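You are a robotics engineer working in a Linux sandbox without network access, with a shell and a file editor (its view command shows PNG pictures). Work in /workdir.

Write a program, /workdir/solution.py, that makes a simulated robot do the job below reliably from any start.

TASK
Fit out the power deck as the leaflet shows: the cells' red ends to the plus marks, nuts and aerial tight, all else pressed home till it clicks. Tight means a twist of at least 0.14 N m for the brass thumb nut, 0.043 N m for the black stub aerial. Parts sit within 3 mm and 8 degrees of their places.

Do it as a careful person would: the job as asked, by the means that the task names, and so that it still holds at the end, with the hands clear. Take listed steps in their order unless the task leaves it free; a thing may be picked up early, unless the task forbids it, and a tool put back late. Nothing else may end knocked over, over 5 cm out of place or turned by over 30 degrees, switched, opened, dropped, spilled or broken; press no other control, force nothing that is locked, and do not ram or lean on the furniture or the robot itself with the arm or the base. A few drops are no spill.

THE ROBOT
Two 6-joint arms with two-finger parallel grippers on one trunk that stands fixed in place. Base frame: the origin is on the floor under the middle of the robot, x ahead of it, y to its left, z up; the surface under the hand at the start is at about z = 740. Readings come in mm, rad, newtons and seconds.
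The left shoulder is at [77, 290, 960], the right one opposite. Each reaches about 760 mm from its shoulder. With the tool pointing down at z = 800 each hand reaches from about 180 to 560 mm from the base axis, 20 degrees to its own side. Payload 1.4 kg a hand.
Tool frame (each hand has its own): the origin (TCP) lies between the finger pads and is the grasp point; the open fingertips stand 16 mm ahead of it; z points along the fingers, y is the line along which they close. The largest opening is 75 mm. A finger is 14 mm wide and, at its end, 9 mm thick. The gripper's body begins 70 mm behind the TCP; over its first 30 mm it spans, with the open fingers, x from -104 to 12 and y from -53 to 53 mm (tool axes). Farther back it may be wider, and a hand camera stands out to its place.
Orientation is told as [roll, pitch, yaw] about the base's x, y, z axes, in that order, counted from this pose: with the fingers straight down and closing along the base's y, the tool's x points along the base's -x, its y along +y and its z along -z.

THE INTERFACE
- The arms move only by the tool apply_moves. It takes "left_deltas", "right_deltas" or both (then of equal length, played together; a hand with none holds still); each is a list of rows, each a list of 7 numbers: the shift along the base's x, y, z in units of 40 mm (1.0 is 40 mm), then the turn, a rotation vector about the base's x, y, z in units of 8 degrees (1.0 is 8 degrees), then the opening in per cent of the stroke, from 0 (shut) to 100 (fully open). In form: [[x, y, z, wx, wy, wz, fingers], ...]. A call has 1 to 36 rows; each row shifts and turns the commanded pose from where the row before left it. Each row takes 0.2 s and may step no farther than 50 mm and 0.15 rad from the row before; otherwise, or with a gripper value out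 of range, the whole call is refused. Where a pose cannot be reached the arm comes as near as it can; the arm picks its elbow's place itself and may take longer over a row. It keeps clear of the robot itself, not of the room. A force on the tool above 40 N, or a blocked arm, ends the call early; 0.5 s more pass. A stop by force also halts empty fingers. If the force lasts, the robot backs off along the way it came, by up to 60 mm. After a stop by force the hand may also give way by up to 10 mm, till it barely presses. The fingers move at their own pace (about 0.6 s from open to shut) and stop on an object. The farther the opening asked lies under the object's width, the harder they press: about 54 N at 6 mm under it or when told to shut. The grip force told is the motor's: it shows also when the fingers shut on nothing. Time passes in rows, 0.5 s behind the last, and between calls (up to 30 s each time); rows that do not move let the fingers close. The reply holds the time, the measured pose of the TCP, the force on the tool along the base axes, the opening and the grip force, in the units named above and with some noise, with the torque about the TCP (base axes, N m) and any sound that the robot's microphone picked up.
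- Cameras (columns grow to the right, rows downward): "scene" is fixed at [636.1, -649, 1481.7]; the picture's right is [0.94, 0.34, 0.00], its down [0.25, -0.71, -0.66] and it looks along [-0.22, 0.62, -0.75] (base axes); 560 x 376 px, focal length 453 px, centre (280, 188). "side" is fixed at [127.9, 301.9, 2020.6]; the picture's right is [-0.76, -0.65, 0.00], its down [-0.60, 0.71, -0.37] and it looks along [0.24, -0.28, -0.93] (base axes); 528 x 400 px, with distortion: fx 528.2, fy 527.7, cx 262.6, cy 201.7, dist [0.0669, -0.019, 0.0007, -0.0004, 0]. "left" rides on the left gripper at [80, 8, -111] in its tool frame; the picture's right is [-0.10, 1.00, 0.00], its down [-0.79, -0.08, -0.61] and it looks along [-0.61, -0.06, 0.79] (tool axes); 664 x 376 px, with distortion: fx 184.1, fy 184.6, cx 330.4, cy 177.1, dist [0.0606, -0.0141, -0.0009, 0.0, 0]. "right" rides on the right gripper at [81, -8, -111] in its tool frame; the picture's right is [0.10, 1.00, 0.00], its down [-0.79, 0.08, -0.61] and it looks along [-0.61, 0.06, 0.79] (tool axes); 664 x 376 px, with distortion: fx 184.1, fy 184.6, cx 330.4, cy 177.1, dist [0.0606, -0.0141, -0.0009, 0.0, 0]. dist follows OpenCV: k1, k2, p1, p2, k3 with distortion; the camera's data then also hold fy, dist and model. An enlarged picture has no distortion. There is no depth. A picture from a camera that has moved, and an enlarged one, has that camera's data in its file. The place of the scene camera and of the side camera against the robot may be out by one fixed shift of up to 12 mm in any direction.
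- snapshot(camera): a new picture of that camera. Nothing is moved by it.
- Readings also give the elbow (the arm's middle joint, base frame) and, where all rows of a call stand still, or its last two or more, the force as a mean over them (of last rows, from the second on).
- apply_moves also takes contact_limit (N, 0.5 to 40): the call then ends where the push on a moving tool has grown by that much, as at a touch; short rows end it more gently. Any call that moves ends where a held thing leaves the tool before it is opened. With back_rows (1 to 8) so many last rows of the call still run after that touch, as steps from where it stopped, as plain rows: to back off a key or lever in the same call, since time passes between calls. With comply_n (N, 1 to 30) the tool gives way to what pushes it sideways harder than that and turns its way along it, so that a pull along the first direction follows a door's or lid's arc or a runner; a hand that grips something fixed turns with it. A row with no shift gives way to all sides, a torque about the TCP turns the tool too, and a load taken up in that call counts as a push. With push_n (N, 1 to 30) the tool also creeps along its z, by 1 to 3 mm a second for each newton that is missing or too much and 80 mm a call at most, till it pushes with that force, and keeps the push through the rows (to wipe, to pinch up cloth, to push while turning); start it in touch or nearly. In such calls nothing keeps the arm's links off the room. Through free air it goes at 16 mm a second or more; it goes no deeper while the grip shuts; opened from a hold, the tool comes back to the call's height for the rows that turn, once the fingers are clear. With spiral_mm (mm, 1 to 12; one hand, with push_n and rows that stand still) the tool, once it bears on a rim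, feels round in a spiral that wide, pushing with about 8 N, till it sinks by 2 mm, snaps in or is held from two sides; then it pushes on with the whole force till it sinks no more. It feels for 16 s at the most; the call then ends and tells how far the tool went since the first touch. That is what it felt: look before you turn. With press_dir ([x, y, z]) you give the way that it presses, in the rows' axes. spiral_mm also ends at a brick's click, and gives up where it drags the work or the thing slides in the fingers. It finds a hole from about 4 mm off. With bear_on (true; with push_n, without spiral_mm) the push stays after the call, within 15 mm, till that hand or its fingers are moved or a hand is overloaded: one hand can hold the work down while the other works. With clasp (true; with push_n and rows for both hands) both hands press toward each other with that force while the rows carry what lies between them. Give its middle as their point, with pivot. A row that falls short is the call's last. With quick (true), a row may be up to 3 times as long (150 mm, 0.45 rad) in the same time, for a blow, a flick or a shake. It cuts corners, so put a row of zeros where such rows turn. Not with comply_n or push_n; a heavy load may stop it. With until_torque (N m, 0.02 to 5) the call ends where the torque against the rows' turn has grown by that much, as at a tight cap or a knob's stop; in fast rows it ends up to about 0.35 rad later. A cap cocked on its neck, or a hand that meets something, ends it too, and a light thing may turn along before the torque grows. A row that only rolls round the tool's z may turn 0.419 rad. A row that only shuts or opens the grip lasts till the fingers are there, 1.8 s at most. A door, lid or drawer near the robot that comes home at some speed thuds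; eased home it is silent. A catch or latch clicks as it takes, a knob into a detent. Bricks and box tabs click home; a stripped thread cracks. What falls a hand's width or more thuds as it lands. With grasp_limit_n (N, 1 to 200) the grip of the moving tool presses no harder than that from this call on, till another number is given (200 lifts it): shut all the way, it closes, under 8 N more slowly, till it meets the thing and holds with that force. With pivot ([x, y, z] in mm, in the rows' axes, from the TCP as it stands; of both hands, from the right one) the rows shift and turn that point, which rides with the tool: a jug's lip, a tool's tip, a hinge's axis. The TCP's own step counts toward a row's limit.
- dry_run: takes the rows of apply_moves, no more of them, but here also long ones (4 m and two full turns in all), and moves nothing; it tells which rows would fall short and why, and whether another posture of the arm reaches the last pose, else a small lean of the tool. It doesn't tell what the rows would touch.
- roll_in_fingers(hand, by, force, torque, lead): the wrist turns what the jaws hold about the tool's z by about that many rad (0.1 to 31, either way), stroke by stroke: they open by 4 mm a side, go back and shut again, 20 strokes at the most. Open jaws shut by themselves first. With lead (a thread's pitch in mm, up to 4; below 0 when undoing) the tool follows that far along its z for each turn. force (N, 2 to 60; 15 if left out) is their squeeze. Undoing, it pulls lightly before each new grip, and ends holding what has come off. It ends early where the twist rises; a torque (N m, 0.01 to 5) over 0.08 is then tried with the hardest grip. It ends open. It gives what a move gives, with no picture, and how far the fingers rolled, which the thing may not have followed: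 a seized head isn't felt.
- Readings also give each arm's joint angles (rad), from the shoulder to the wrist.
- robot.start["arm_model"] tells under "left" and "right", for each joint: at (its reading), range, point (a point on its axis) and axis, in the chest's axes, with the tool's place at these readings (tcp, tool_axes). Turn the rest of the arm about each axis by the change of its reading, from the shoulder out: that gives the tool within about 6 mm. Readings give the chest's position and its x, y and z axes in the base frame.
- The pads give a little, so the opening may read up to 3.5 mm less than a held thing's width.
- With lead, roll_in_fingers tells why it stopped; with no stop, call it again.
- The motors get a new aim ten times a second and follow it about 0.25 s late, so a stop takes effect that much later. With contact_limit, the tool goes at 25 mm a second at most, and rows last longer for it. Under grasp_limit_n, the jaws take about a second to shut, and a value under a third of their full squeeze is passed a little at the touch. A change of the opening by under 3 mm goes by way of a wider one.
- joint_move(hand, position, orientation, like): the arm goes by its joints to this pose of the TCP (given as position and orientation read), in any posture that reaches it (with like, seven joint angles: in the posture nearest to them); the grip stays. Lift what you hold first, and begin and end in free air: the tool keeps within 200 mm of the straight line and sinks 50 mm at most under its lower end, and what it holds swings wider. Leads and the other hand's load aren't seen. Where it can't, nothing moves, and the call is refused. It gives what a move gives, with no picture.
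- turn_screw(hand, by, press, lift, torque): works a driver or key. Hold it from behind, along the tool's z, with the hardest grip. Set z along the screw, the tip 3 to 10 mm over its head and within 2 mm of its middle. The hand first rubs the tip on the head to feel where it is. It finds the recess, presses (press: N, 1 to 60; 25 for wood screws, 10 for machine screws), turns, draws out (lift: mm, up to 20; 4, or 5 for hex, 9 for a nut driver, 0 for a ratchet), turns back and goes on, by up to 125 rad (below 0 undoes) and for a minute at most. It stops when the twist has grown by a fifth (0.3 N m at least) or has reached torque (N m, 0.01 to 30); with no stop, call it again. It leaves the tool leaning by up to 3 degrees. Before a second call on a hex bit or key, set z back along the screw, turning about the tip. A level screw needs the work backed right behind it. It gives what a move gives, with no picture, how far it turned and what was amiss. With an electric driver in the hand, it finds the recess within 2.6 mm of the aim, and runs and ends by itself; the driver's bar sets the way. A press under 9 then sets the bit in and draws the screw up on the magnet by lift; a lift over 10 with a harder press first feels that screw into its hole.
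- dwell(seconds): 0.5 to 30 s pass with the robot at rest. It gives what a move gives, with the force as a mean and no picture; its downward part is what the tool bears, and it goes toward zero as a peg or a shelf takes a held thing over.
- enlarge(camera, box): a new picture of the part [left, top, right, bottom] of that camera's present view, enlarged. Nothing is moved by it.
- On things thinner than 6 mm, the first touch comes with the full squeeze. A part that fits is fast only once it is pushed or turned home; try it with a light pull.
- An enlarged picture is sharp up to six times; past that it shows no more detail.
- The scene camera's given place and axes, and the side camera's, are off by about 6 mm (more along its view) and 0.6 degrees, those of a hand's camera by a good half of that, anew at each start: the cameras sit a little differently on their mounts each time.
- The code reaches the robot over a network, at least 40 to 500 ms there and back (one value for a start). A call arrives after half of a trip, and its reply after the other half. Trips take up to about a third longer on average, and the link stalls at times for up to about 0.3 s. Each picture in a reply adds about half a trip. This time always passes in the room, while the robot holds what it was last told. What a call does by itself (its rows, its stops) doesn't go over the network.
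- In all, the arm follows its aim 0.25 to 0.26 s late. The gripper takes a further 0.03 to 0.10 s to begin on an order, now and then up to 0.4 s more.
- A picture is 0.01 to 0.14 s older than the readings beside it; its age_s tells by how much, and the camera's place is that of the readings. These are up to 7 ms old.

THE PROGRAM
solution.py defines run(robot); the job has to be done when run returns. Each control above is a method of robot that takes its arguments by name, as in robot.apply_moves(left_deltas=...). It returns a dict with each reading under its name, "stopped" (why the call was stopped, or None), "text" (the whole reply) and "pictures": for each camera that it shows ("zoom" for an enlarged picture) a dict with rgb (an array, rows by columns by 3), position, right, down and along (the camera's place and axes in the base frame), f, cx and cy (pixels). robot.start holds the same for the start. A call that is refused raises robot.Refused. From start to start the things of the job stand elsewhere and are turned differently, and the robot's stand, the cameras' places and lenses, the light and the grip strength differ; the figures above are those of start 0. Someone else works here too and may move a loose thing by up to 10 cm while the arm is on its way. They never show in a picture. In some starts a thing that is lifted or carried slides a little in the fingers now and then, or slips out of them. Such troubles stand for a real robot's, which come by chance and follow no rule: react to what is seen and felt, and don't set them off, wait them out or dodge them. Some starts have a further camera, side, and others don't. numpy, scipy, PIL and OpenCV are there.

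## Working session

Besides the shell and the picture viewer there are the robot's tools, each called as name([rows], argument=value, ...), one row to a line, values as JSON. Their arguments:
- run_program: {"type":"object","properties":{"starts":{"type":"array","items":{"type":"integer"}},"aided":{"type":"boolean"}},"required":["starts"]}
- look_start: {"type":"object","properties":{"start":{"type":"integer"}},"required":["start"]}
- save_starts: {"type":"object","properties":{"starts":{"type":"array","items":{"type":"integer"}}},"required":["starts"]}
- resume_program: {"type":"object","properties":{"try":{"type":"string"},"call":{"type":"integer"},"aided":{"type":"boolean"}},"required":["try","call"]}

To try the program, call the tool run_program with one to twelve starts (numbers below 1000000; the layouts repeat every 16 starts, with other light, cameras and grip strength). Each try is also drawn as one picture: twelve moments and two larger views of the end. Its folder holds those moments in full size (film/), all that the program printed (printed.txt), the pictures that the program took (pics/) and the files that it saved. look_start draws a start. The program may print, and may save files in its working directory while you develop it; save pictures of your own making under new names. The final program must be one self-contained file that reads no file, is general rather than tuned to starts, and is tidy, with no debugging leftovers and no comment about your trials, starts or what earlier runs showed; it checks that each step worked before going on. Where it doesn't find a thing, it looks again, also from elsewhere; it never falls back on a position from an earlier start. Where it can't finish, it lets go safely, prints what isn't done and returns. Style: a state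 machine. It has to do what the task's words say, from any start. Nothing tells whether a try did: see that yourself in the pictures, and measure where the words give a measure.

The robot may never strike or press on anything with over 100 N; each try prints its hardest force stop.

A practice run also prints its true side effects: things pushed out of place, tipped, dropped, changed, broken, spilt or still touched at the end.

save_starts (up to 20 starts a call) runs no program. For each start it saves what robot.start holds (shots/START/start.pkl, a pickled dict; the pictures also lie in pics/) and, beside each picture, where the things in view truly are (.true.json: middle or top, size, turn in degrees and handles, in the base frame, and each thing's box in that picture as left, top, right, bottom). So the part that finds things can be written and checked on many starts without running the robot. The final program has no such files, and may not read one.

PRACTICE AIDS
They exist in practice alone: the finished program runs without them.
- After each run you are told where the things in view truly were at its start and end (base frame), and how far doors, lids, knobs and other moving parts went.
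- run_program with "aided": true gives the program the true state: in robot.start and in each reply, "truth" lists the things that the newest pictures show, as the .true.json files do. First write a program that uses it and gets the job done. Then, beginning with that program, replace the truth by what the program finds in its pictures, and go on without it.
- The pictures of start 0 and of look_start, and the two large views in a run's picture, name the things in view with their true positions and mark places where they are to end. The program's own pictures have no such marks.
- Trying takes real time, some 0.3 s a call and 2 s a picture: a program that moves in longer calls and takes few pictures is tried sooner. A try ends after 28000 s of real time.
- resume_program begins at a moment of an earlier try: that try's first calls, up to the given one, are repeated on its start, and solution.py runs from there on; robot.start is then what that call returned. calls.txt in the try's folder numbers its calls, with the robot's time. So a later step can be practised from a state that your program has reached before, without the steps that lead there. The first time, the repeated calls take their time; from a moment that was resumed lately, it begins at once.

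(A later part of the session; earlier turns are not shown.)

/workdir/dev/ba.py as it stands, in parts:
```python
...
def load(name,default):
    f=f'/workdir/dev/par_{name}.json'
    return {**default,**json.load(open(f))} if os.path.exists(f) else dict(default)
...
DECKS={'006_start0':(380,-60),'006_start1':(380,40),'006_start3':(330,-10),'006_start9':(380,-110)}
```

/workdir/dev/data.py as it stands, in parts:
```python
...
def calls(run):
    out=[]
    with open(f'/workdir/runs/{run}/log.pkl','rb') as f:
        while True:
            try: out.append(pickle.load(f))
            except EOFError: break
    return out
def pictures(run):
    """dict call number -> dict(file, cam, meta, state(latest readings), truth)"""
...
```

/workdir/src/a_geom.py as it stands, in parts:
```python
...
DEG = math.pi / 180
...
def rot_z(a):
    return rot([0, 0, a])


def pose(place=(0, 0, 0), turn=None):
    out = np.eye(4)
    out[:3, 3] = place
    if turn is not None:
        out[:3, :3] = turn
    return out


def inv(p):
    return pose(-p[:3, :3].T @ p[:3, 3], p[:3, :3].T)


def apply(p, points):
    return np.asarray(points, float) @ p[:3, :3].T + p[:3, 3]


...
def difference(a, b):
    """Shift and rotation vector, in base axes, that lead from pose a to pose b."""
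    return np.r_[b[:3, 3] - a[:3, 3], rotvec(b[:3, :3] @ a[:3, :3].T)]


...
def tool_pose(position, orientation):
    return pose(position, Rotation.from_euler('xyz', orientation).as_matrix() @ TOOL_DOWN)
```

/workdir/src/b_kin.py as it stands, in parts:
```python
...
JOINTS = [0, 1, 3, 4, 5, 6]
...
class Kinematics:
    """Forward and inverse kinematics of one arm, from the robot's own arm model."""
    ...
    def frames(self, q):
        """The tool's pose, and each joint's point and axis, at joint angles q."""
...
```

```bash
cd /workdir; cat dev/e2.py; python3 -c "
import pickle
s=pickle.load(open('shots/0/start.pkl','rb'))
print(s.keys()); print(s['arm_model']['left']); print(s['text'][:1500])
"; python3 -c "
import json
for t in json.load(open('shots/0/pics/000_scene.true.json'))['things']: print(t)
" 2>/dev/null || ls shots/0/pics
```

```text
class A:
    def __init__(s,robot,h):
        s.r=robot; s.h=h; s.k=Kinematics(robot.start,h); s.cmd=tool_pose(robot.start[h+'_position'],robot.start[h+'_orientation']); s.M=s.cmd; s.g=100
        p=robot.start['pictures'][h]; s.p=p
        s.cam=inv(s.cmd)@pose(p['position'],np.array([p['right'],p['down'],p['along']]).T)
    def send(s,poses,g=None,extra=0,**kw):
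        if g is not None: s.g=g
        rows=[]
        for T in poses:
            d=difference(s.cmd,T); n=max(1,int(np.ceil(max(norm(d[:3])/45,norm(d[3:])/0.145))))
            rows+=[list(d[:3]/n/40)+list(d[3:]/n/(8*DEG))+[s.g]]*n; s.cmd=T
        rows+=[[0]*6+[s.g]]*extra
        for i in range(0,len(rows),36):
            r=s.r.apply_moves(**{s.h+'_deltas':rows[i:i+36]},**kw)
        s.M=tool_pose(r[s.h+'_position'],r[s.h+'_orientation']); s.last=r
        e=difference(s.cmd,s.M)
        if norm(e[:3])>4 or r['stopped']: print('off',s.h,s.cmd[:3,3],e,r['stopped'],[l for l in r['text'].split('\n') if 'reach' in l or 'short' in l],file=LOG)
        return r
    def travel(s,T,g=None):
        q0=s.k.inverse(s.cmd); q1=s.k.inverse(T); d=difference(s.cmd,T)
        n=max(1,int(np.ceil(max(norm(d[:3])/35,norm(d[3:])/0.12,np.abs(q1-q0).max()/0.14))))
        ps=[s.k.forward(q0+(q1-q0)*(i+1)/n) for i in range(n)]
        return s.send(ps,g,extra=1)
    def zoom(s,P,z):
        c=apply(inv(s.M@s.cam),P); p=s.p
        uv=cv2.projectPoints(c[None],np.zeros(3),np.zeros(3),np.array([[p['f'],0,p['cx']],[0,p['fy'],p['cy']],[0,0,1]]),np.array(p['dist']))[0].ravel()
        w,h=664/z/2,376/z/2
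        u=np.clip(uv[0],w,664-w); v=np.clip(uv[1],h,376-h)
        return s.r.enlarge(camera=s.h,box=[u-w,v-h,u+w,v+h])
    def view(s,P,yaw,dist,tilt=0):
        R=rot_z(yaw)@rot_y(-tilt)@TOOL_DOWN
        T=pose([0,0,0],R); c=apply(T@s.cam,[0,-0.12*dist,dist])
        return pose(np.array(P)-c,R)
LOG=open('dbg.txt','w',buffering=1)
def scene_zoom(robot,cam,P,z):
    p=robot.start['pictures'][cam]; H,W=p['rgb'].shape[:2]
    c=np.array([p['right'],p['down'],p['along']])@(np.array(P)-p['position']); u,v=c[:2]/c[2]*p['f']+[p['cx'],p['cy']]
    w,h=W/z/2,H/z/2; u=np.clip(u,w,W-w); v=np.clip(v,h,H-h)
    return robot.enlarge(camera=cam,box=[u-w,v-h,u+w,v+h])
def run(robot):
    robot=Logged(robot)
    arms={h:A(robot,h) for h in ['left','right']}
    def park(h):
        sg=1 if h=='left' else -1
        arms[h].travel(pose([215,sg*420,980],rot_z(sg*0.5)@TOOL_DOWN))
    park('left'); park('right')
    things={(t['name'],tuple(t['centre'])):t for t in robot.start['truth']}
    r=robot.snapshot(camera='scene')
    for t in r['truth']: things[(t['name'],tuple(t['centre']))]=t
    things=[t for t in things.values() if 'yaw' in t and not any(w in t['name'] for w in ['mudg','rest','deck'])]
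    dx,dy={0:(380,-60),1:(380,40),2:(330,-10),3:(380,-110)}[{574:0,544:1,505:2,597:3,573:0}[int([t for t in things if 'board' in t['name']][0]['centre'][0])]]
    for t in things:
        scene_zoom(robot,'scene',t['centre'],6); print(robot.n-1,'scene',t['name'],t['centre'],t['yaw'],file=LOG)
    D=pose([dx,dy,750],rot_z(-90*DEG))
    for h in arms:
        a=arms[h]; sg=1 if h=='left' else -1
        items=[('deck',apply(D,[x,y,0]),0) for x,y in [(-80,0),(-30,0),(20,0),(75,0)]]+[(t['name'],np.array(t['centre']),t['yaw']) for t in things if t['centre'][1]*sg>0 or (abs(t['centre'][1])<40)]
        for name,P,tyaw in items:
            az=math.atan2(P[1]-sg*300,P[0]-60)
            for dyaw in ([-100,-50,0,50,100] if name in('deck','green main board') else [-75,0,75]):
                for tilt in [0,10,20,30]:
                    T=a.view(P,az+dyaw*DEG,195,0)
                    T=a.view(P,az+dyaw*DEG,195,0); Rr=rot_z(az)@rot_y(-tilt*DEG)@rot_z(dyaw*DEG)@TOOL_DOWN
                    c=apply(pose([0,0,0],Rr)@a.cam,[0,-0.12*195,195]); T=pose(P-c,Rr)
                    T[2,3]=max(T[2,3],825 if 'aerial' in name else 803)
                    if a.k.margin(T)>0.05 and apply(T@a.cam,[0,0,0])[0]>190 and T[0,3]<620: break
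                else: continue
                if norm(T[:2,3]-a.cmd[:2,3])>70:
                    U=shifted(a.cmd,[0,0,max(0,835-a.cmd[2,3])]); V=shifted(T,[0,0,max(0,835-T[2,3])])
                    if a.k.margin(U)>0: a.send([U])
                    if a.k.margin(V)>0: a.travel(V)
                a.travel(T)
                for z in ([2.5,6] if name in('deck','green main board') else [6]):
                    a.zoom(P,z); print(robot.n-1,h,name,P.tolist(),tyaw,dyaw,tilt,z,file=LOG)
        a.send([shifted(a.cmd,[0,0,25])])
        for yaw in [0,90,45]:
            T=pose([380,sg*130,850],rot_z(-sg*yaw*DEG)@TOOL_DOWN); a.travel(T,g=30)
            scene_zoom(robot,'scene',T[:3,3]+[0,0,50],3); print(robot.n-1,'scene','grip',h,yaw,file=LOG)
            scene_zoom(robot,'scene',T[:3,3]+[0,0,10],6); print(robot.n-1,'scene','grip',h,yaw,file=LOG)
        for g in [100,60,30,10,0]:
            a.send([a.cmd],g,extra=4)
            for z in [2.5,6]:
                a.zoom(a.M[:3,3],z); print(robot.n-1,h,'fingers',g,z,file=LOG)
        a.g=100; park(h)
dict_keys(['stopped', 'text', 't', 'left_position', 'left_orientation', 'left_contact_force', 'left_wrist_torque', 'left_finger_gap', 'left_grip_force', 'left_joint angles', 'left_elbow', 'right_position', 'right_orientation', 'right_contact_force', 'right_wrist_torque', 'right_finger_gap', 'right_grip_force', 'right_joint angles', 'right_elbow', 'chest position', 'chest axes', 'pictures', 'arm_model'])
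{'at': [0.50457, 0.21049, 0.0, 1.59034, 1.34059, 1.56975, 0.50196], 'range': [[-2.58309, 3.01942], [-1.53589, 2.05949], [0.0, 0.0], [0.03491, 3.05433], [-1.53589, 1.53589], [0.03491, 3.10669], [-2.05949, 2.05949]], 'point': [[60.0, 300.0, -40.9], [77.5, 290.3, 0.0], [77.5, 290.3, 0.0], [125.8, 263.7, 258.2], [346.6, 141.7, 260.7], [381.2, 122.6, 186.7], [346.6, 141.7, 151.4]], 'axis': [[0.0, 0.0, -1.0], [0.4834, 0.8754, 0.0], [0.0, 0.0, 0.0], [0.4834, 0.8754, 0.0], [0.4834, 0.8754, 0.0], [0.8754, -0.4834, 0.0001], [0.0004, 0.0011, 1.0]], 'slides': [False, False, False, False, False, False, False], 'tcp': [302.5, 141.7, 20.4], 'tool_axes': [[-1.0, 0.0026, 0.0004], [0.0026, 1.0, -0.0011], [-0.0004, -0.0011, -1.0]]}
t: 0.0
left_position: [302.5, 141.6, 980.2]
left_orientation: [-0.002, 0.0, -0.003]
left_contact_force: [0.3, 0.1, 0.2]
left_wrist_torque: [-0.03, -0.02, -0.02]
left_finger_gap: 74.9
left_grip_force: 0.0
left_joint angles: [0.504, 0.211, 0.0, 1.59, 1.34, 1.569, 0.503]
left_elbow: [126.4, 265.0, 1218.4]
right_position: [308.7, -128.3, 959.0]
right_orientation: [0.005, -0.002, 0.0]
right_contact_force: [0.7, -0.3, 0.1]
right_wrist_torque: [0.0, -0.02, 0.01]
right_finger_gap: 74.8
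right_grip_force: 0.0
right_joint angles: [0.529, 0.255, 0.0, 1.62, 1.262, 1.567, 0.529]
right_elbow: [134.3, -255.1, 1211.6]
chest position: [-0.0, -0.0, 959.8]
chest axes: [[1.0, -0.0004, 0.0], [0.0004, 1.0, 0.0], [0.0, 0.0, 1.0]]
{'name': 'green main board', 'centre': [574.0, 109.0, 755.0], 'size': [120.0, 58.0, 11.0], 'yaw': -115.0, 'tilt': 0, 'foot_top_z': [750.0, 761.0], 'box': [340, 132, 392, 170]}
{'name': 'brass thumb nut', 'centre': [280.0, 40.0, 749.0], 'size': [22.0, 22.0, 18.0], 'yaw': 147.0, 'tilt': 0, 'foot_top_z': [740.0, 758.0], 'box': [230, 135, 240, 145]}
{'name': 'brass thumb nut', 'centre': [630.0, -28.0, 749.0], 'size': [22.0, 22.0, 18.0], 'yaw': -55.0, 'tilt': 0, 'foot_top_z': [740.0, 758.0], 'box': [373, 194, 385, 206]}
{'name': 'teal round cell', 'centre': [340.0, 194.0, 749.0], 'size': [65.0, 18.0, 18.0], 'yaw': -130.0, 'tilt': 0, 'foot_top_z': [740.0, 758.0], 'box': [269, 99, 294, 114]}
{'name': 'teal round cell', 'centre': [302.0, 99.0, 749.0], 'size': [65.0, 18.0, 18.0], 'yaw': 29.0, 'tilt': 0, 'foot_top_z': [740.0, 758.0], 'box': [240, 122, 267, 132]}
{'name': 'orange cell clamp', 'centre': [425.0, -345.0, 745.0], 'size': [16.0, 94.0, 11.0], 'yaw': -14.0, 'tilt': 0, 'foot_top_z': [740.0, 751.0], 'box': [203, 281, 244, 330]}
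{'name': 'finned motor driver', 'centre': [478.0, -135.0, 750.0], 'size': [16.0, 22.0, 20.0], 'yaw': 5.0, 'tilt': 0, 'foot_top_z': [740.0, 760.0], 'box': [287, 214, 297, 227]}
{'name': 'finned motor driver', 'centre': [474.0, -82.0, 750.0], 'size': [16.0, 22.0, 20.0], 'yaw': 122.0, 'tilt': 0, 'foot_top_z': [740.0, 760.0], 'box': [292, 194, 304, 206]}
{'name': 'green charger module', 'centre': [400.0, -246.0, 748.0], 'size': [33.0, 22.0, 16.0], 'yaw': -98.0, 'tilt': 0, 'foot_top_z': [740.0, 756.0], 'box': [225, 245, 243, 263]}
{'name': 'red fuse', 'centre': [289.0, -14.0, 743.0], 'size': [6.0, 19.0, 20.0], 'yaw': 155.0, 'tilt': 90, 'foot_top_z': [740.0, 746.0], 'box': [224, 154, 235, 163]}
{'name': 'blue fuse', 'centre': [360.0, -195.0, 745.0], 'size': [6.0, 19.0, 20.0], 'yaw': 90.0, 'tilt': 90, 'foot_top_z': [740.0, 751.0], 'box': [220, 224, 232, 234]}
{'name': 'black relay', 'centre': [551.0, -357.0, 752.0], 'size': [18.0, 16.0, 25.0], 'yaw': -170.0, 'tilt': 0, 'foot_top_z': [740.0, 765.0], 'box': [285, 324, 298, 339]}
{'name': 'grey radio receiver', 'centre': [454.0, 120.0, 750.0], 'size': [36.0, 22.0, 21.0], 'yaw': 119.0, 'tilt': 0, 'foot_top_z': [740.0, 761.0], 'box': [311, 129, 323, 144]}
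{'name': 'black stub aerial', 'centre': [625.0, -290.0, 771.0], 'size': [15.0, 15.0, 62.0], 'yaw': 174.0, 'tilt': 0, 'foot_top_z': [740.0, 802.0], 'box': [340, 296, 350, 318]}
{'name': 'yellow arming link', 'centre': [283.0, -142.0, 756.0], 'size': [19.0, 12.0, 33.0], 'yaw': -74.0, 'tilt': 0, 'foot_top_z': [740.0, 773.0], 'box': [197, 189, 205, 203]}
{'name': 'cream power deck', 'centre': [380.0, -60.0, 761.0], 'size': [220.0, 100.0, 34.0], 'yaw': -90.0, 'tilt': 0, 'foot_top_z': [744.0, 778.0], 'box': [217, 140, 298, 227]}
```

View /workdir/pics/leaflet.png

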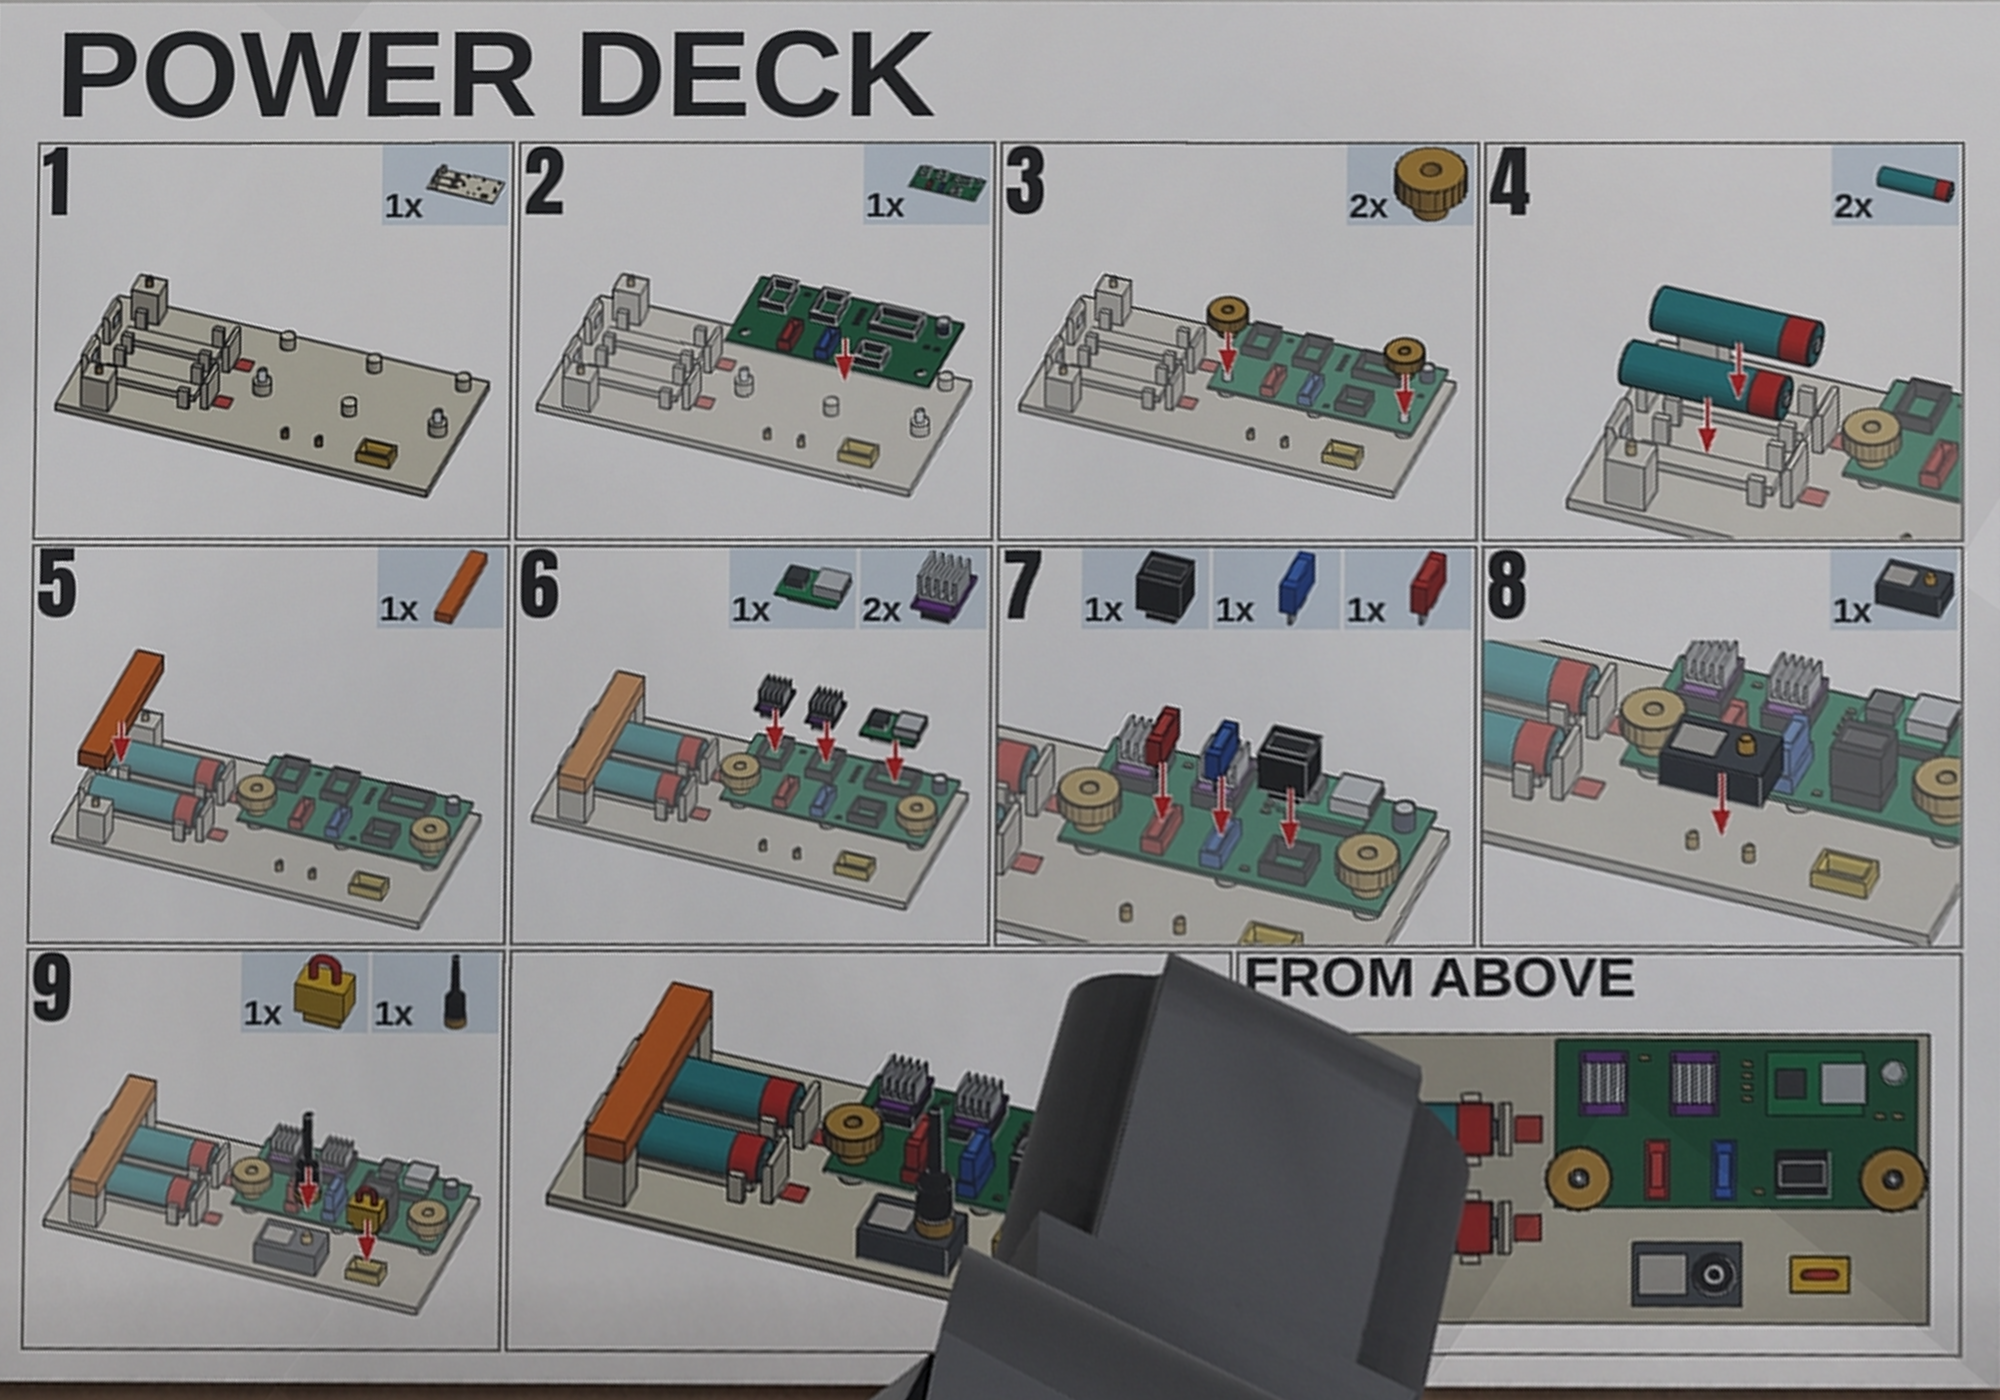

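```bash
cd /workdir; cat > dev/kin_err.py <<'EOF'
exec(open('dev/ba.py').read())
PP={r:pictures(r) for r in DECKS}; CS={r:calls(r) for r in DECKS}
V=[]
for v in pickle.load(open('dev/views_deck2.pkl','rb')):
    dx,dy=DECKS[v['run']]; D=pose([dx,dy,748],rot_z(-90*DEG)); V.append(dict(run=v['run'],n=v['n'],h=v['h'],C=D@inv(v['X']),kind='deck'))
for kind in ['board','relay','receiver','link','driver','charger','clamp','cell']:
    for v in pickle.load(open(f'dev/views_{kind}.pkl','rb')):
        V.append(dict(run=v['run'],n=v['n'],h=v['h'],C=v['D']@pose([0,0,-0.4])@inv(v['X']@v['G']),kind=kind))
data={}
for v in V:
    p=PP[v['run']][v['n']]; st=p['state']; h=v['h']
    if p['meta']['f']>900 and v['kind']=='deck': continue
    v['q']=np.array(st[h+'_joint angles'])[JOINTS]; v['M']=tool_pose(st[h+'_position'],st[h+'_orientation']); m=p['meta']
    v['told']=pose(m['position'],Rotation.from_matrix(np.array([m['right'],m['down'],m['along']]).T).as_matrix())
    cs=CS[v['run']]; prev=[c for c in cs[:v['n']] if 'left_position' in c[3]]
    qs=[np.array(c[3][h+'_joint angles'])[JOINTS] for c in prev]; v['dir']=np.zeros(6)
    for j in range(6):
        for q in qs[::-1]:
            if abs(q[j]-v['q'][j])>0.01: v['dir'][j]=np.sign(v['q'][j]-q[j]); break
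    data.setdefault((v['run'],h),[]).append(v)
pickle.dump((data,{r:CS[r][0][3] for r in DECKS}),open('dev/kin_data.pkl','wb'))
for k,vs in data.items():
    vs.sort(key=lambda v:v['n']); print(k,len(vs))
for v in data[('006_start0','left')]:
    e=difference(v['told'],v['C']); print(v['n'],v['kind'][:5],v['q'],v['dir'].astype(int),e[:3].round(1),(e[3:]/DEG).round(1))
EOF
python3 dev/kin_err.py
```

```text
('006_start0', 'left') 39
('006_start0', 'right') 38
('006_start1', 'left') 33
('006_start1', 'right') 40
('006_start3', 'left') 43
('006_start3', 'right') 35
('006_start9', 'left') 32
('006_start9', 'right') 43
22 deck [ 0.78  0.73  1.52  0.89  1.57 -1.69] [ 1  1  1 -1  0 -1] [-4.4 -9.5  1.3] [ 1.  -1.9 -1.3]
25 deck [ 0.76  0.8   1.41  0.93  1.57 -0.84] [-1  1 -1  1  0  1] [ 0.7 -8.9 -0.2] [ 1.4 -2.  -1.4]
28 deck [ 0.72  0.82  1.36  0.96  1.57 -0.  ] [-1  1 -1  1  0  1] [ 2.4 -4.3 -3.6] [ 1.6 -2.  -1.4]
31 deck [0.68 0.79 1.42 0.93 1.57 0.83] [-1 -1  1 -1  0  1] [ 0.7  0.3 -7. ] [ 1.9 -1.6 -1.4]
34 deck [0.67 0.72 1.54 0.88 1.57 1.69] [-1 -1  1 -1  0  1] [-1.8  9.9 -8. ] [-1.4 -0.8 -0.9]
37 deck [ 0.85  0.85  1.3   0.98  1.57 -1.7 ] [ 1  1 -1  1  0 -1] [-3.3 -8.1  0.4] [ 1.1 -2.  -1.1]
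40 deck [ 0.84  0.93  1.15  1.05  1.57 -0.84] [-1  1 -1  1  0  1] [-0.3 -9.3 -0.7] [ 1.3 -2.1 -1.4]
43 deck [ 0.8   0.97  1.09  1.08  1.57 -0.01] [-1  1 -1  1  0  1] [ 2.5 -4.7 -4.4] [ 1.6 -2.1 -1.4]
46 deck [0.76 0.94 1.16 1.06 1.57 0.83] [-1 -1  1 -1  0  1] [ 1.  -0.3 -7.6] [ 1.8 -1.7 -1.4]
49 deck [0.75 0.85 1.31 0.98 1.57 1.69] [-1 -1  1 -1  0  1] [-4.2  1.9 -8.8] [ 1.7 -1.6 -1.4]
52 deck [ 0.92  1.03  0.97  1.14  1.57 -1.69] [ 1  1 -1  1  0 -1] [-4.1 -8.3 -0.3] [ 1.1 -2.1 -1.1]
55 deck [ 0.9   1.16  0.72  1.26  1.57 -0.84] [-1  1 -1  1  0  1] [-1.  -9.6 -1.7] [ 1.3 -2.2 -1.4]
58 deck [ 0.87  1.22  0.61  1.32  1.57 -0.  ] [-1  1 -1  1  0  1] [ 2.1 -5.8 -5.1] [ 1.6 -2.2 -1.4]
61 deck [0.83 1.15 0.74 1.25 1.57 0.83] [-1 -1  1 -1  0  1] [ 0.8  0.1 -9.2] [ 1.6 -2.  -1.5]
64 deck [0.82 1.02 0.98 1.14 1.57 1.7 ] [-1 -1  1 -1  0  1] [-4.1  1.5 -9.9] [ 1.8 -1.6 -1.4]
67 deck [ 0.98  1.    1.04  0.92  1.58 -1.7 ] [ 1 -1  1 -1  1 -1] [-4.6 -7.4 -0.9] [ 1.2 -2.1 -0.9]
70 deck [ 0.97  1.1   0.85  1.02  1.58 -0.84] [-1  1 -1  1  1  1] [-6.9 -8.9 -9.1] [-0.  -2.9 -0.2]
73 deck [0.94 1.15 0.74 1.08 1.57 0.  ] [-1  1 -1  1  0  1] [ 2.1 -4.8 -4.7] [ 1.7 -2.3 -1.1]
76 deck [0.9  1.09 0.86 1.02 1.57 0.84] [-1 -1  1 -1 -1  1] [ 1.7 -0.3 -9.3] [ 1.9 -2.  -1.1]
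79 deck [0.89 0.99 1.07 0.91 1.56 1.7 ] [-1 -1  1 -1 -1  1] [ -2.9   1.4 -11. ] [ 1.9 -1.8 -1.1]
84 board [ 0.4   1.03  0.96  0.97  1.58 -1.7 ] [-1  1  1 -1  1 -1] [ -2.2 -10.4   2.4] [ 1.4 -1.4 -1.1]
85 board [ 0.4   1.03  0.96  0.97  1.58 -1.7 ] [-1  1  1 -1  1 -1] [ -2.4 -10.6   2.7] [ 1.5 -1.5 -1.1]
87 board [ 0.39  1.16  0.72  1.09  1.58 -0.84] [-1  1 -1  1  1  1] [ 2.1 -7.5  0.8] [ 1.7 -1.3 -1.1]
88 board [ 0.39  1.16  0.72  1.09  1.58 -0.84] [-1  1 -1  1  1  1] [ 1.9 -7.6  1.1] [ 1.7 -1.3 -1.1]
90 board [ 0.35  1.22  0.57  1.17  1.57 -0.  ] [-1  1 -1  1  1  1] [ 3.  -3.  -1.3] [ 1.9 -1.1 -1.1]
91 board [ 0.35  1.22  0.57  1.17  1.57 -0.  ] [-1  1 -1  1  1  1] [ 3.2 -3.1 -1.1] [ 2.  -1.1 -1.1]
93 board [0.32 1.15 0.73 1.09 1.57 0.84] [-1 -1  1 -1 -1  1] [-0.1  0.4 -4.6] [ 2.  -0.9 -1.1]
94 board [0.32 1.15 0.73 1.09 1.57 0.84] [-1 -1  1 -1 -1  1] [-0.2  0.4 -4.7] [ 2.  -0.9 -1.1]
96 board [0.31 1.02 1.   0.95 1.57 1.7 ] [-1 -1  1 -1 -1  1] [-5.5 -0.1 -6.3] [ 1.8 -0.6 -1.1]
97 board [0.31 1.02 1.   0.95 1.57 1.7 ] [-1 -1  1 -1 -1  1] [-5.5  0.1 -6.4] [ 1.7 -0.6 -1.1]
116 cell [ 0.43  0.36  2.14  0.64  1.57 -1.23] [-1  1  1 -1  1 -1] [ 0.2 -8.8  3.2] [ 1.6 -1.9 -1.2]
118 cell [0.36 0.4  2.07 0.67 1.57 0.  ] [-1  1 -1  1  1  1] [ 2.9 -2.2 -2.2] [ 1.9 -1.6 -1.3]
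120 cell [0.29 0.36 2.14 0.65 1.57 1.24] [-1 -1  1 -1  1  1] [-3.   2.4 -5. ] [ 1.8 -1.  -1.5]
122 cell [ 0.76  0.41  2.07  0.67  1.57 -1.23] [ 1  1 -1  1  1 -1] [-1.5 -8.4  2.5] [ 1.3 -2.4 -1. ]
124 cell [0.69 0.46 2.   0.69 1.57 0.  ] [-1  1 -1  1  1  1] [ 3.2 -4.1 -3. ] [ 1.7 -2.  -1.3]
126 cell [0.62 0.4  2.08 0.67 1.57 1.24] [-1 -1  1 -1  1  1] [-1.2  2.2 -6.5] [ 1.8 -1.5 -1.4]
138 recei [ 0.48  0.79  1.41  0.93  1.57 -1.25] [-1  1  1 -1  1 -1] [-0.  -9.   1.7] [ 1.4 -1.7 -1.3]
140 recei [0.43 0.85 1.31 0.98 1.57 0.  ] [-1  1 -1  1  1  1] [ 3.2 -2.8 -2.3] [ 1.8 -1.4 -1.4]
142 recei [0.38 0.79 1.43 0.93 1.57 1.26] [-1 -1  1 -1  1  1] [-2.7  1.4 -5.8] [ 1.8 -0.8 -1.4]
```

```bash
cd /workdir; cat > dev/kin_fit.py <<'EOF'
exec(open('dev/v.py').read())
data,starts=pickle.load(open('dev/kin_data.pkl','rb'))
def feats(k,v,mode):
    tool,P,A=k.frames(v['q']); c=v['told'][:3,3]
    J=np.vstack([np.cross(A,c-P).T,A.T]); cols=[];names=[];sig=[]
    for j in range(6): cols.append(J[:,j]*DEG); names.append(f'o{j+1}'); sig.append(2)
    Rc=v['told'][:3,:3]
    for i in range(3): cols.append(np.r_[Rc[:,i],0,0,0]); names.append('ms'+'xyz'[i]); sig.append(3)
    for i in range(3): cols.append(np.r_[0,0,0,Rc[:,i]]*DEG); names.append('mr'+'xyz'[i]); sig.append(0.4)
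    hand=apply(tool,[0,0,-100]); g=np.array([0,0,-1.0])
    if 'g' in mode:
        masses=[((P[1]+P[2])/2,1.0,1),((P[2]+P[3])/2,1.0,2),(P[4],0.6,3),(hand,1.0,5)]
        for j in (1,2,3,4):
            tau=sum(m*A[j]@np.cross(p-P[j],g) for p,m,last in masses if last>=j)/1000
            cols.append(J[:,j]*tau*DEG); names.append(f'g{j+1}'); sig.append(3)
    if 'b' in mode:
        for j in range(6): cols.append(J[:,j]*DEG*v['dir'][j]); names.append(f'b{j+1}'); sig.append(0.3)
    if 's' in mode:
        for j in range(6): cols.append(J[:,j]*DEG*(v['q'][j]-[0,.8,1.3,.9,1.57,0][j])); names.append(f's{j+1}'); sig.append(0.5)
    if 't' in mode:
        for i in range(3): cols.append(np.r_[np.eye(3)[i],0,0,0]); names.append('t'+'xyz'[i]); sig.append(3)
        for i in range(2): cols.append(np.r_[np.cross(np.eye(3)[i],c-k.points[0]),np.eye(3)[i]]*DEG); names.append('r'+'xyz'[i]); sig.append(0.5)
    return np.array(cols).T,names,np.array(sig)
for mode in sys.argv[1:]:
  print('MODE',mode); first=True
  for (run,h),vs in data.items():
    k=Kinematics(starts[run],h); rows=[];E=[]
    for v in vs:
        F,names,sig=feats(k,v,mode); e=difference(v['told'],v['C']); 
        # error at the point looked at, and turn
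        r=v['told'][:3,2]*190; S=np.eye(6); S[:3,3:]=-np.array([[0,-r[2],r[1]],[r[2],0,-r[0]],[-r[1],r[0],0]]); S[3:]/=DEG
        rows.append(S@F); E.append(S@e)
    rows=np.array(rows);E=np.array(E); w=np.ones(len(vs)); ns=np.array([.4,.4,.5,.15,.15,.1])
    for it in range(15):
        A=(rows/ns[:,None]*w[:,None,None]).reshape(-1,len(sig)); b=(E/ns*w[:,None]).ravel()
        x=np.linalg.solve(A.T@A+np.diag(1/sig**2),A.T@b); res=E-rows@x; w=1/np.sqrt(1+((res/ns)**2).sum(1)/10)
    if first: print(' '*40,' '.join(f'{n:>5}' for n in names)); first=False
    print(run[-1],h[0],' '.join(f'{a:.2f}' for a in np.median(np.abs(res),0)*1.48),'     ',' '.join(f'{a:5.2f}' for a in x))
EOF
python3 dev/kin_fit.py - g gb gbt gbs
```

```text
MODE -
                                            o1    o2    o3    o4    o5    o6   msx   msy   msz   mrx   mry   mrz
0 l 0.88 0.67 2.09 0.38 0.17 0.12        0.88  0.47  0.42 -1.09  2.08 -0.56  1.07  4.29  0.88 -0.07  0.32  0.19
0 r 1.63 1.44 0.90 0.29 0.14 0.07        1.06  0.92 -1.55  1.16  3.07 -2.89 -4.08  0.97  6.82  0.09  0.04  0.11
1 l 1.00 1.45 1.56 0.14 0.16 0.08        1.90 -1.60  2.80 -4.17  2.15  0.66  0.46  3.19 -3.49  0.21  0.05 -0.07
1 r 1.37 1.81 0.84 0.23 0.13 0.15       -0.80  1.44 -1.38  1.91  1.38  4.52 -0.23  1.80 -0.35  0.21 -0.17  0.08
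3 l 0.83 1.32 1.17 0.29 0.25 0.08        0.99 -0.69  0.89 -1.33  1.88  0.83 -0.33 -0.22 -9.17 -0.12  0.07  0.02
3 r 0.71 1.72 1.92 0.27 0.18 0.08       -0.28  0.50 -0.16  0.12  0.64 -0.09  2.88  0.85 -1.52 -0.36 -0.16 -0.31
9 l 0.62 1.52 2.39 0.53 0.11 0.24        0.81  1.87 -1.67  1.16  3.33 -0.72 -1.18  3.60 -3.07 -0.11 -0.15 -0.02
9 r 0.90 1.98 0.66 0.26 0.15 0.12        0.07  0.43 -0.54  0.61  0.72 -1.13 -0.20 -2.39  6.32  0.36 -0.05 -0.04
MODE g
                                            o1    o2    o3    o4    o5    o6   msx   msy   msz   mrx   mry   mrz    g2    g3    g4    g5
0 l 0.75 0.69 1.99 0.42 0.15 0.11        0.87  0.29 -0.22 -1.17  2.05 -0.56  1.05  3.71  1.49  0.10  0.32  0.18 -0.09  1.64  1.48  2.90
0 r 1.02 1.63 1.11 0.27 0.16 0.07        1.06  1.94 -1.31  0.85  3.06 -2.89 -4.09  2.25  4.81  0.06  0.04  0.10 -0.66 -0.51  3.82 -0.97
1 l 0.82 0.93 0.50 0.15 0.23 0.08        1.91 -4.41  3.34 -3.07  2.14  0.66  0.43 -0.87  2.30  0.18  0.09 -0.04  1.94 -1.82 -1.48 -0.84
1 r 1.02 1.28 0.96 0.23 0.15 0.15       -0.79  2.18 -2.50  1.45  1.36  4.52 -0.20  3.00 -2.20  0.33 -0.17  0.08 -0.55  2.75  3.83  1.57
3 l 0.62 0.97 1.10 0.29 0.20 0.07        0.97 -2.43  0.76 -1.02  1.83  0.82 -0.19 -1.75 -6.58 -0.07  0.08  0.05  1.17  0.48 -1.34 -0.27
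3 r 0.71 1.24 1.20 0.27 0.12 0.08       -0.28  0.78 -1.52 -0.39  0.65 -0.09  2.88  2.07 -3.15 -0.31 -0.14 -0.29 -0.16  3.56  0.07  0.02
9 l 0.53 1.29 1.94 0.35 0.09 0.23        0.78  0.75 -1.68  1.41  3.36 -0.76 -1.40  1.95 -1.13 -0.07 -0.17 -0.04  0.68 -0.10  3.38 -0.29
9 r 0.80 2.27 0.80 0.29 0.11 0.12        0.08 -0.39  0.42  1.06  0.72 -1.12 -0.19 -3.73  8.10  0.32 -0.05 -0.04  0.66 -2.59  4.19 -1.88
MODE gb
                                            o1    o2    o3    o4    o5    o6   msx   msy   msz   mrx   mry   mrz    g2    g3    g4    g5    b1    b2    b3    b4    b5    b6
0 l 0.76 0.72 1.72 0.23 0.16 0.11        0.78 -0.24  0.26 -1.12  2.23 -0.55  1.07  3.53  1.96  0.12  0.27  0.12  0.39  0.60  1.74  2.04 -0.12 -0.08 -0.13 -0.14 -0.26 -0.03
0 r 1.29 1.31 0.86 0.32 0.20 0.06        1.16  1.61 -0.70  0.92  3.16 -2.92 -4.12  2.44  4.99  0.08  0.02  0.07 -0.32 -1.89  3.53 -0.53 -0.16 -0.06  0.05  0.07  0.37 -0.02
1 l 0.82 0.67 0.36 0.19 0.21 0.04        1.88 -4.66  3.68 -2.98  2.17  0.72  0.54 -0.93  2.77  0.19  0.05 -0.08  2.13 -2.59 -2.39 -0.54 -0.07 -0.05 -0.02 -0.03  0.32 -0.07
1 r 0.91 1.47 0.90 0.25 0.11 0.11       -0.73  1.82 -2.30  1.63  1.38  4.47 -0.28  2.34 -1.34  0.35 -0.17  0.08 -0.33  2.17  3.23  2.79 -0.07 -0.01  0.01 -0.04  0.07 -0.08
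3 l 0.53 1.22 1.20 0.30 0.19 0.05        0.94 -2.49  0.90 -1.09  1.88  0.86 -0.11 -1.41 -6.61 -0.02  0.05  0.01  1.25  0.28 -2.64  0.47 -0.08 -0.03 -0.08 -0.13 -0.01 -0.05
3 r 0.59 0.91 1.23 0.17 0.12 0.04       -0.23  0.34 -1.27 -0.34  0.67 -0.13  3.01  2.04 -2.81 -0.27 -0.16 -0.31  0.24  3.03  0.65 -0.39 -0.06 -0.13 -0.09 -0.03  0.34 -0.08
9 l 0.66 1.23 1.26 0.26 0.20 0.17        0.64  0.25 -0.80  1.22  3.29 -0.73 -0.90  2.91 -1.21 -0.01 -0.17 -0.06  1.02 -1.28  2.41  0.54 -0.24 -0.15 -0.22 -0.15 -0.33  0.05
9 r 0.71 2.18 0.71 0.24 0.08 0.07        0.12 -0.46  0.47  1.00  0.69 -1.17 -0.11 -3.33  8.05  0.37 -0.08 -0.06  0.73 -2.57  3.13 -0.10 -0.13 -0.05 -0.00 -0.00 -0.07 -0.02
MODE gbt
                                            o1    o2    o3    o4    o5    o6   msx   msy   msz   mrx   mry   mrz    g2    g3    g4    g5    b1    b2    b3    b4    b5    b6    tx    ty    tz    rx    ry
0 l 0.29 0.17 0.23 0.06 0.07 0.04        0.28  0.70  0.01 -0.68  1.36 -0.96  1.32  3.28  2.45  0.09  0.26  0.19  0.32  0.40  1.74  2.82 -0.12 -0.01 -0.01 -0.00  0.02 -0.03 -1.94 -2.91 -1.86  0.02 -1.26
0 r 0.16 0.33 0.36 0.12 0.08 0.06        0.77  0.46 -0.20  0.42  2.72 -3.24 -4.14  2.40  5.17  0.07  0.04  0.06  0.06  1.46 -0.47  0.77 -0.11 -0.06 -0.02  0.01 -0.01 -0.02  4.85  5.81 -2.46  0.10 -0.86
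1 l 0.25 0.28 0.33 0.06 0.07 0.04        0.30 -1.81  0.86 -1.27  1.97 -0.74  0.42 -0.49  2.47  0.19  0.03  0.04  1.52 -3.98  1.15 -1.57 -0.14 -0.04  0.01  0.05 -0.05 -0.02 -14.01 -3.28 -2.31 -0.14 -0.52
1 r 0.38 0.37 0.42 0.16 0.10 0.10        0.20  1.30 -0.28  1.39  0.84  5.33 -0.32  1.39 -0.22  0.36 -0.25  0.12 -0.04  0.50  5.00  4.02 -0.06 -0.01 -0.03 -0.04  0.08 -0.10  8.21 -3.23 -0.66  0.10 -0.88
3 l 0.15 0.20 0.18 0.05 0.04 0.04        0.43 -0.10  0.21 -1.01  1.50  0.37 -0.14 -1.76 -5.89 -0.02  0.06  0.02  0.68 -0.89 -0.18  0.45 -0.12 -0.04 -0.02 -0.03 -0.01 -0.02 -5.13 -0.69  3.52 -0.04 -0.81
3 r 0.29 0.28 0.29 0.09 0.13 0.05       -0.15  0.40 -0.17  0.30 -0.19 -0.09  2.98  0.18 -0.31 -0.27 -0.21 -0.31  0.50  0.36  1.61  1.44 -0.07 -0.05 -0.03 -0.02  0.00 -0.06  1.89 -0.28 -0.69 -0.09 -1.14
9 l 0.20 0.22 0.27 0.05 0.07 0.03        0.79  0.47  0.09  1.13  2.48 -0.55 -1.17  2.14 -1.32 -0.02 -0.14 -0.03  0.77 -0.58  2.89  2.45 -0.12 -0.03 -0.02  0.01 -0.03 -0.01  3.97 -2.05 -3.80 -0.17 -1.37
9 r 0.19 0.51 0.26 0.12 0.07 0.07        0.04 -0.47  0.92  0.01  0.41 -1.18 -0.08 -0.99  4.43  0.35 -0.07 -0.11  0.50  0.57  1.68  1.22 -0.07 -0.04 -0.03 -0.01 -0.03 -0.05  6.06  2.04 -2.49 -0.01 -0.68
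MODE gbs
                                            o1    o2    o3    o4    o5    o6   msx   msy   msz   mrx   mry   mrz    g2    g3    g4    g5    b1    b2    b3    b4    b5    b6    s1    s2    s3    s4    s5    s6
0 l 0.54 0.44 1.73 0.29 0.11 0.09        0.93  0.55  1.09 -1.71  2.18 -0.54  1.03  5.38 -0.35  0.06  0.28  0.14 -0.11 -0.43  2.20  0.63 -0.08 -0.07 -0.11 -0.12 -0.17 -0.04 -0.20 -0.04 -0.20  0.34  0.05 -0.01
0 r 0.75 0.68 0.82 0.23 0.16 0.17        1.60  0.58 -1.18  1.16  3.09 -2.88 -4.17  1.86  6.15  0.12  0.03  0.07  0.56 -1.32  2.03  0.33 -0.16 -0.07 -0.00  0.02  0.16  0.02 -0.80 -0.08  0.48  0.56 -0.02  0.02
1 l 0.99 0.70 0.55 0.18 0.21 0.09        1.70 -3.15  3.95 -3.32  2.16  0.70  0.46  0.09  1.31  0.17  0.06 -0.08  0.86 -2.71 -1.21 -1.16 -0.06 -0.04  0.00 -0.03  0.28 -0.07  0.25  0.50 -0.26  0.07 -0.02 -0.01
1 r 1.11 1.28 0.89 0.25 0.10 0.11       -0.52  1.68 -2.02  1.79  1.39  4.46 -0.33  1.95 -0.54  0.33 -0.17  0.09 -0.28  1.53  2.94  2.13 -0.07 -0.02  0.00 -0.04  0.05 -0.11 -0.26 -0.03 -0.11 -0.21  0.02  0.04
3 l 0.77 0.83 1.21 0.29 0.15 0.08        0.77 -1.46  1.11 -1.17  1.87  0.85 -0.09 -1.29 -6.65 -0.02  0.06  0.03  0.20  0.24 -1.74  0.29 -0.11 -0.03 -0.05 -0.09 -0.05 -0.04  0.22  0.39 -0.37 -0.55  0.01  0.00
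3 r 0.59 0.73 1.39 0.22 0.14 0.09        0.01 -0.62 -0.85 -0.48  0.63 -0.12  2.98  2.77 -3.26 -0.26 -0.16 -0.31  1.15  2.36  0.24 -0.22 -0.08 -0.14 -0.11 -0.04  0.16 -0.06 -0.33 -0.89 -0.05  0.16  0.02  0.03
9 l 0.58 0.71 2.03 0.41 0.12 0.12        1.26  0.68 -0.71  1.40  3.27 -0.64 -1.10  2.10 -0.80 -0.11 -0.18 -0.02  0.60 -1.65  3.02 -0.47 -0.12 -0.11 -0.17 -0.11 -0.11 -0.01 -0.70  0.35  0.27  0.11  0.00 -0.01
9 r 0.28 0.90 0.62 0.24 0.11 0.23        0.33 -0.75 -0.61  1.26  0.67 -1.20 -0.07 -4.21  8.86  0.42 -0.07 -0.09  0.91 -0.74  2.64  1.06 -0.08 -0.06 -0.03 -0.02 -0.05  0.01 -0.81  0.03  0.26 -0.09 -0.08  0.01
```

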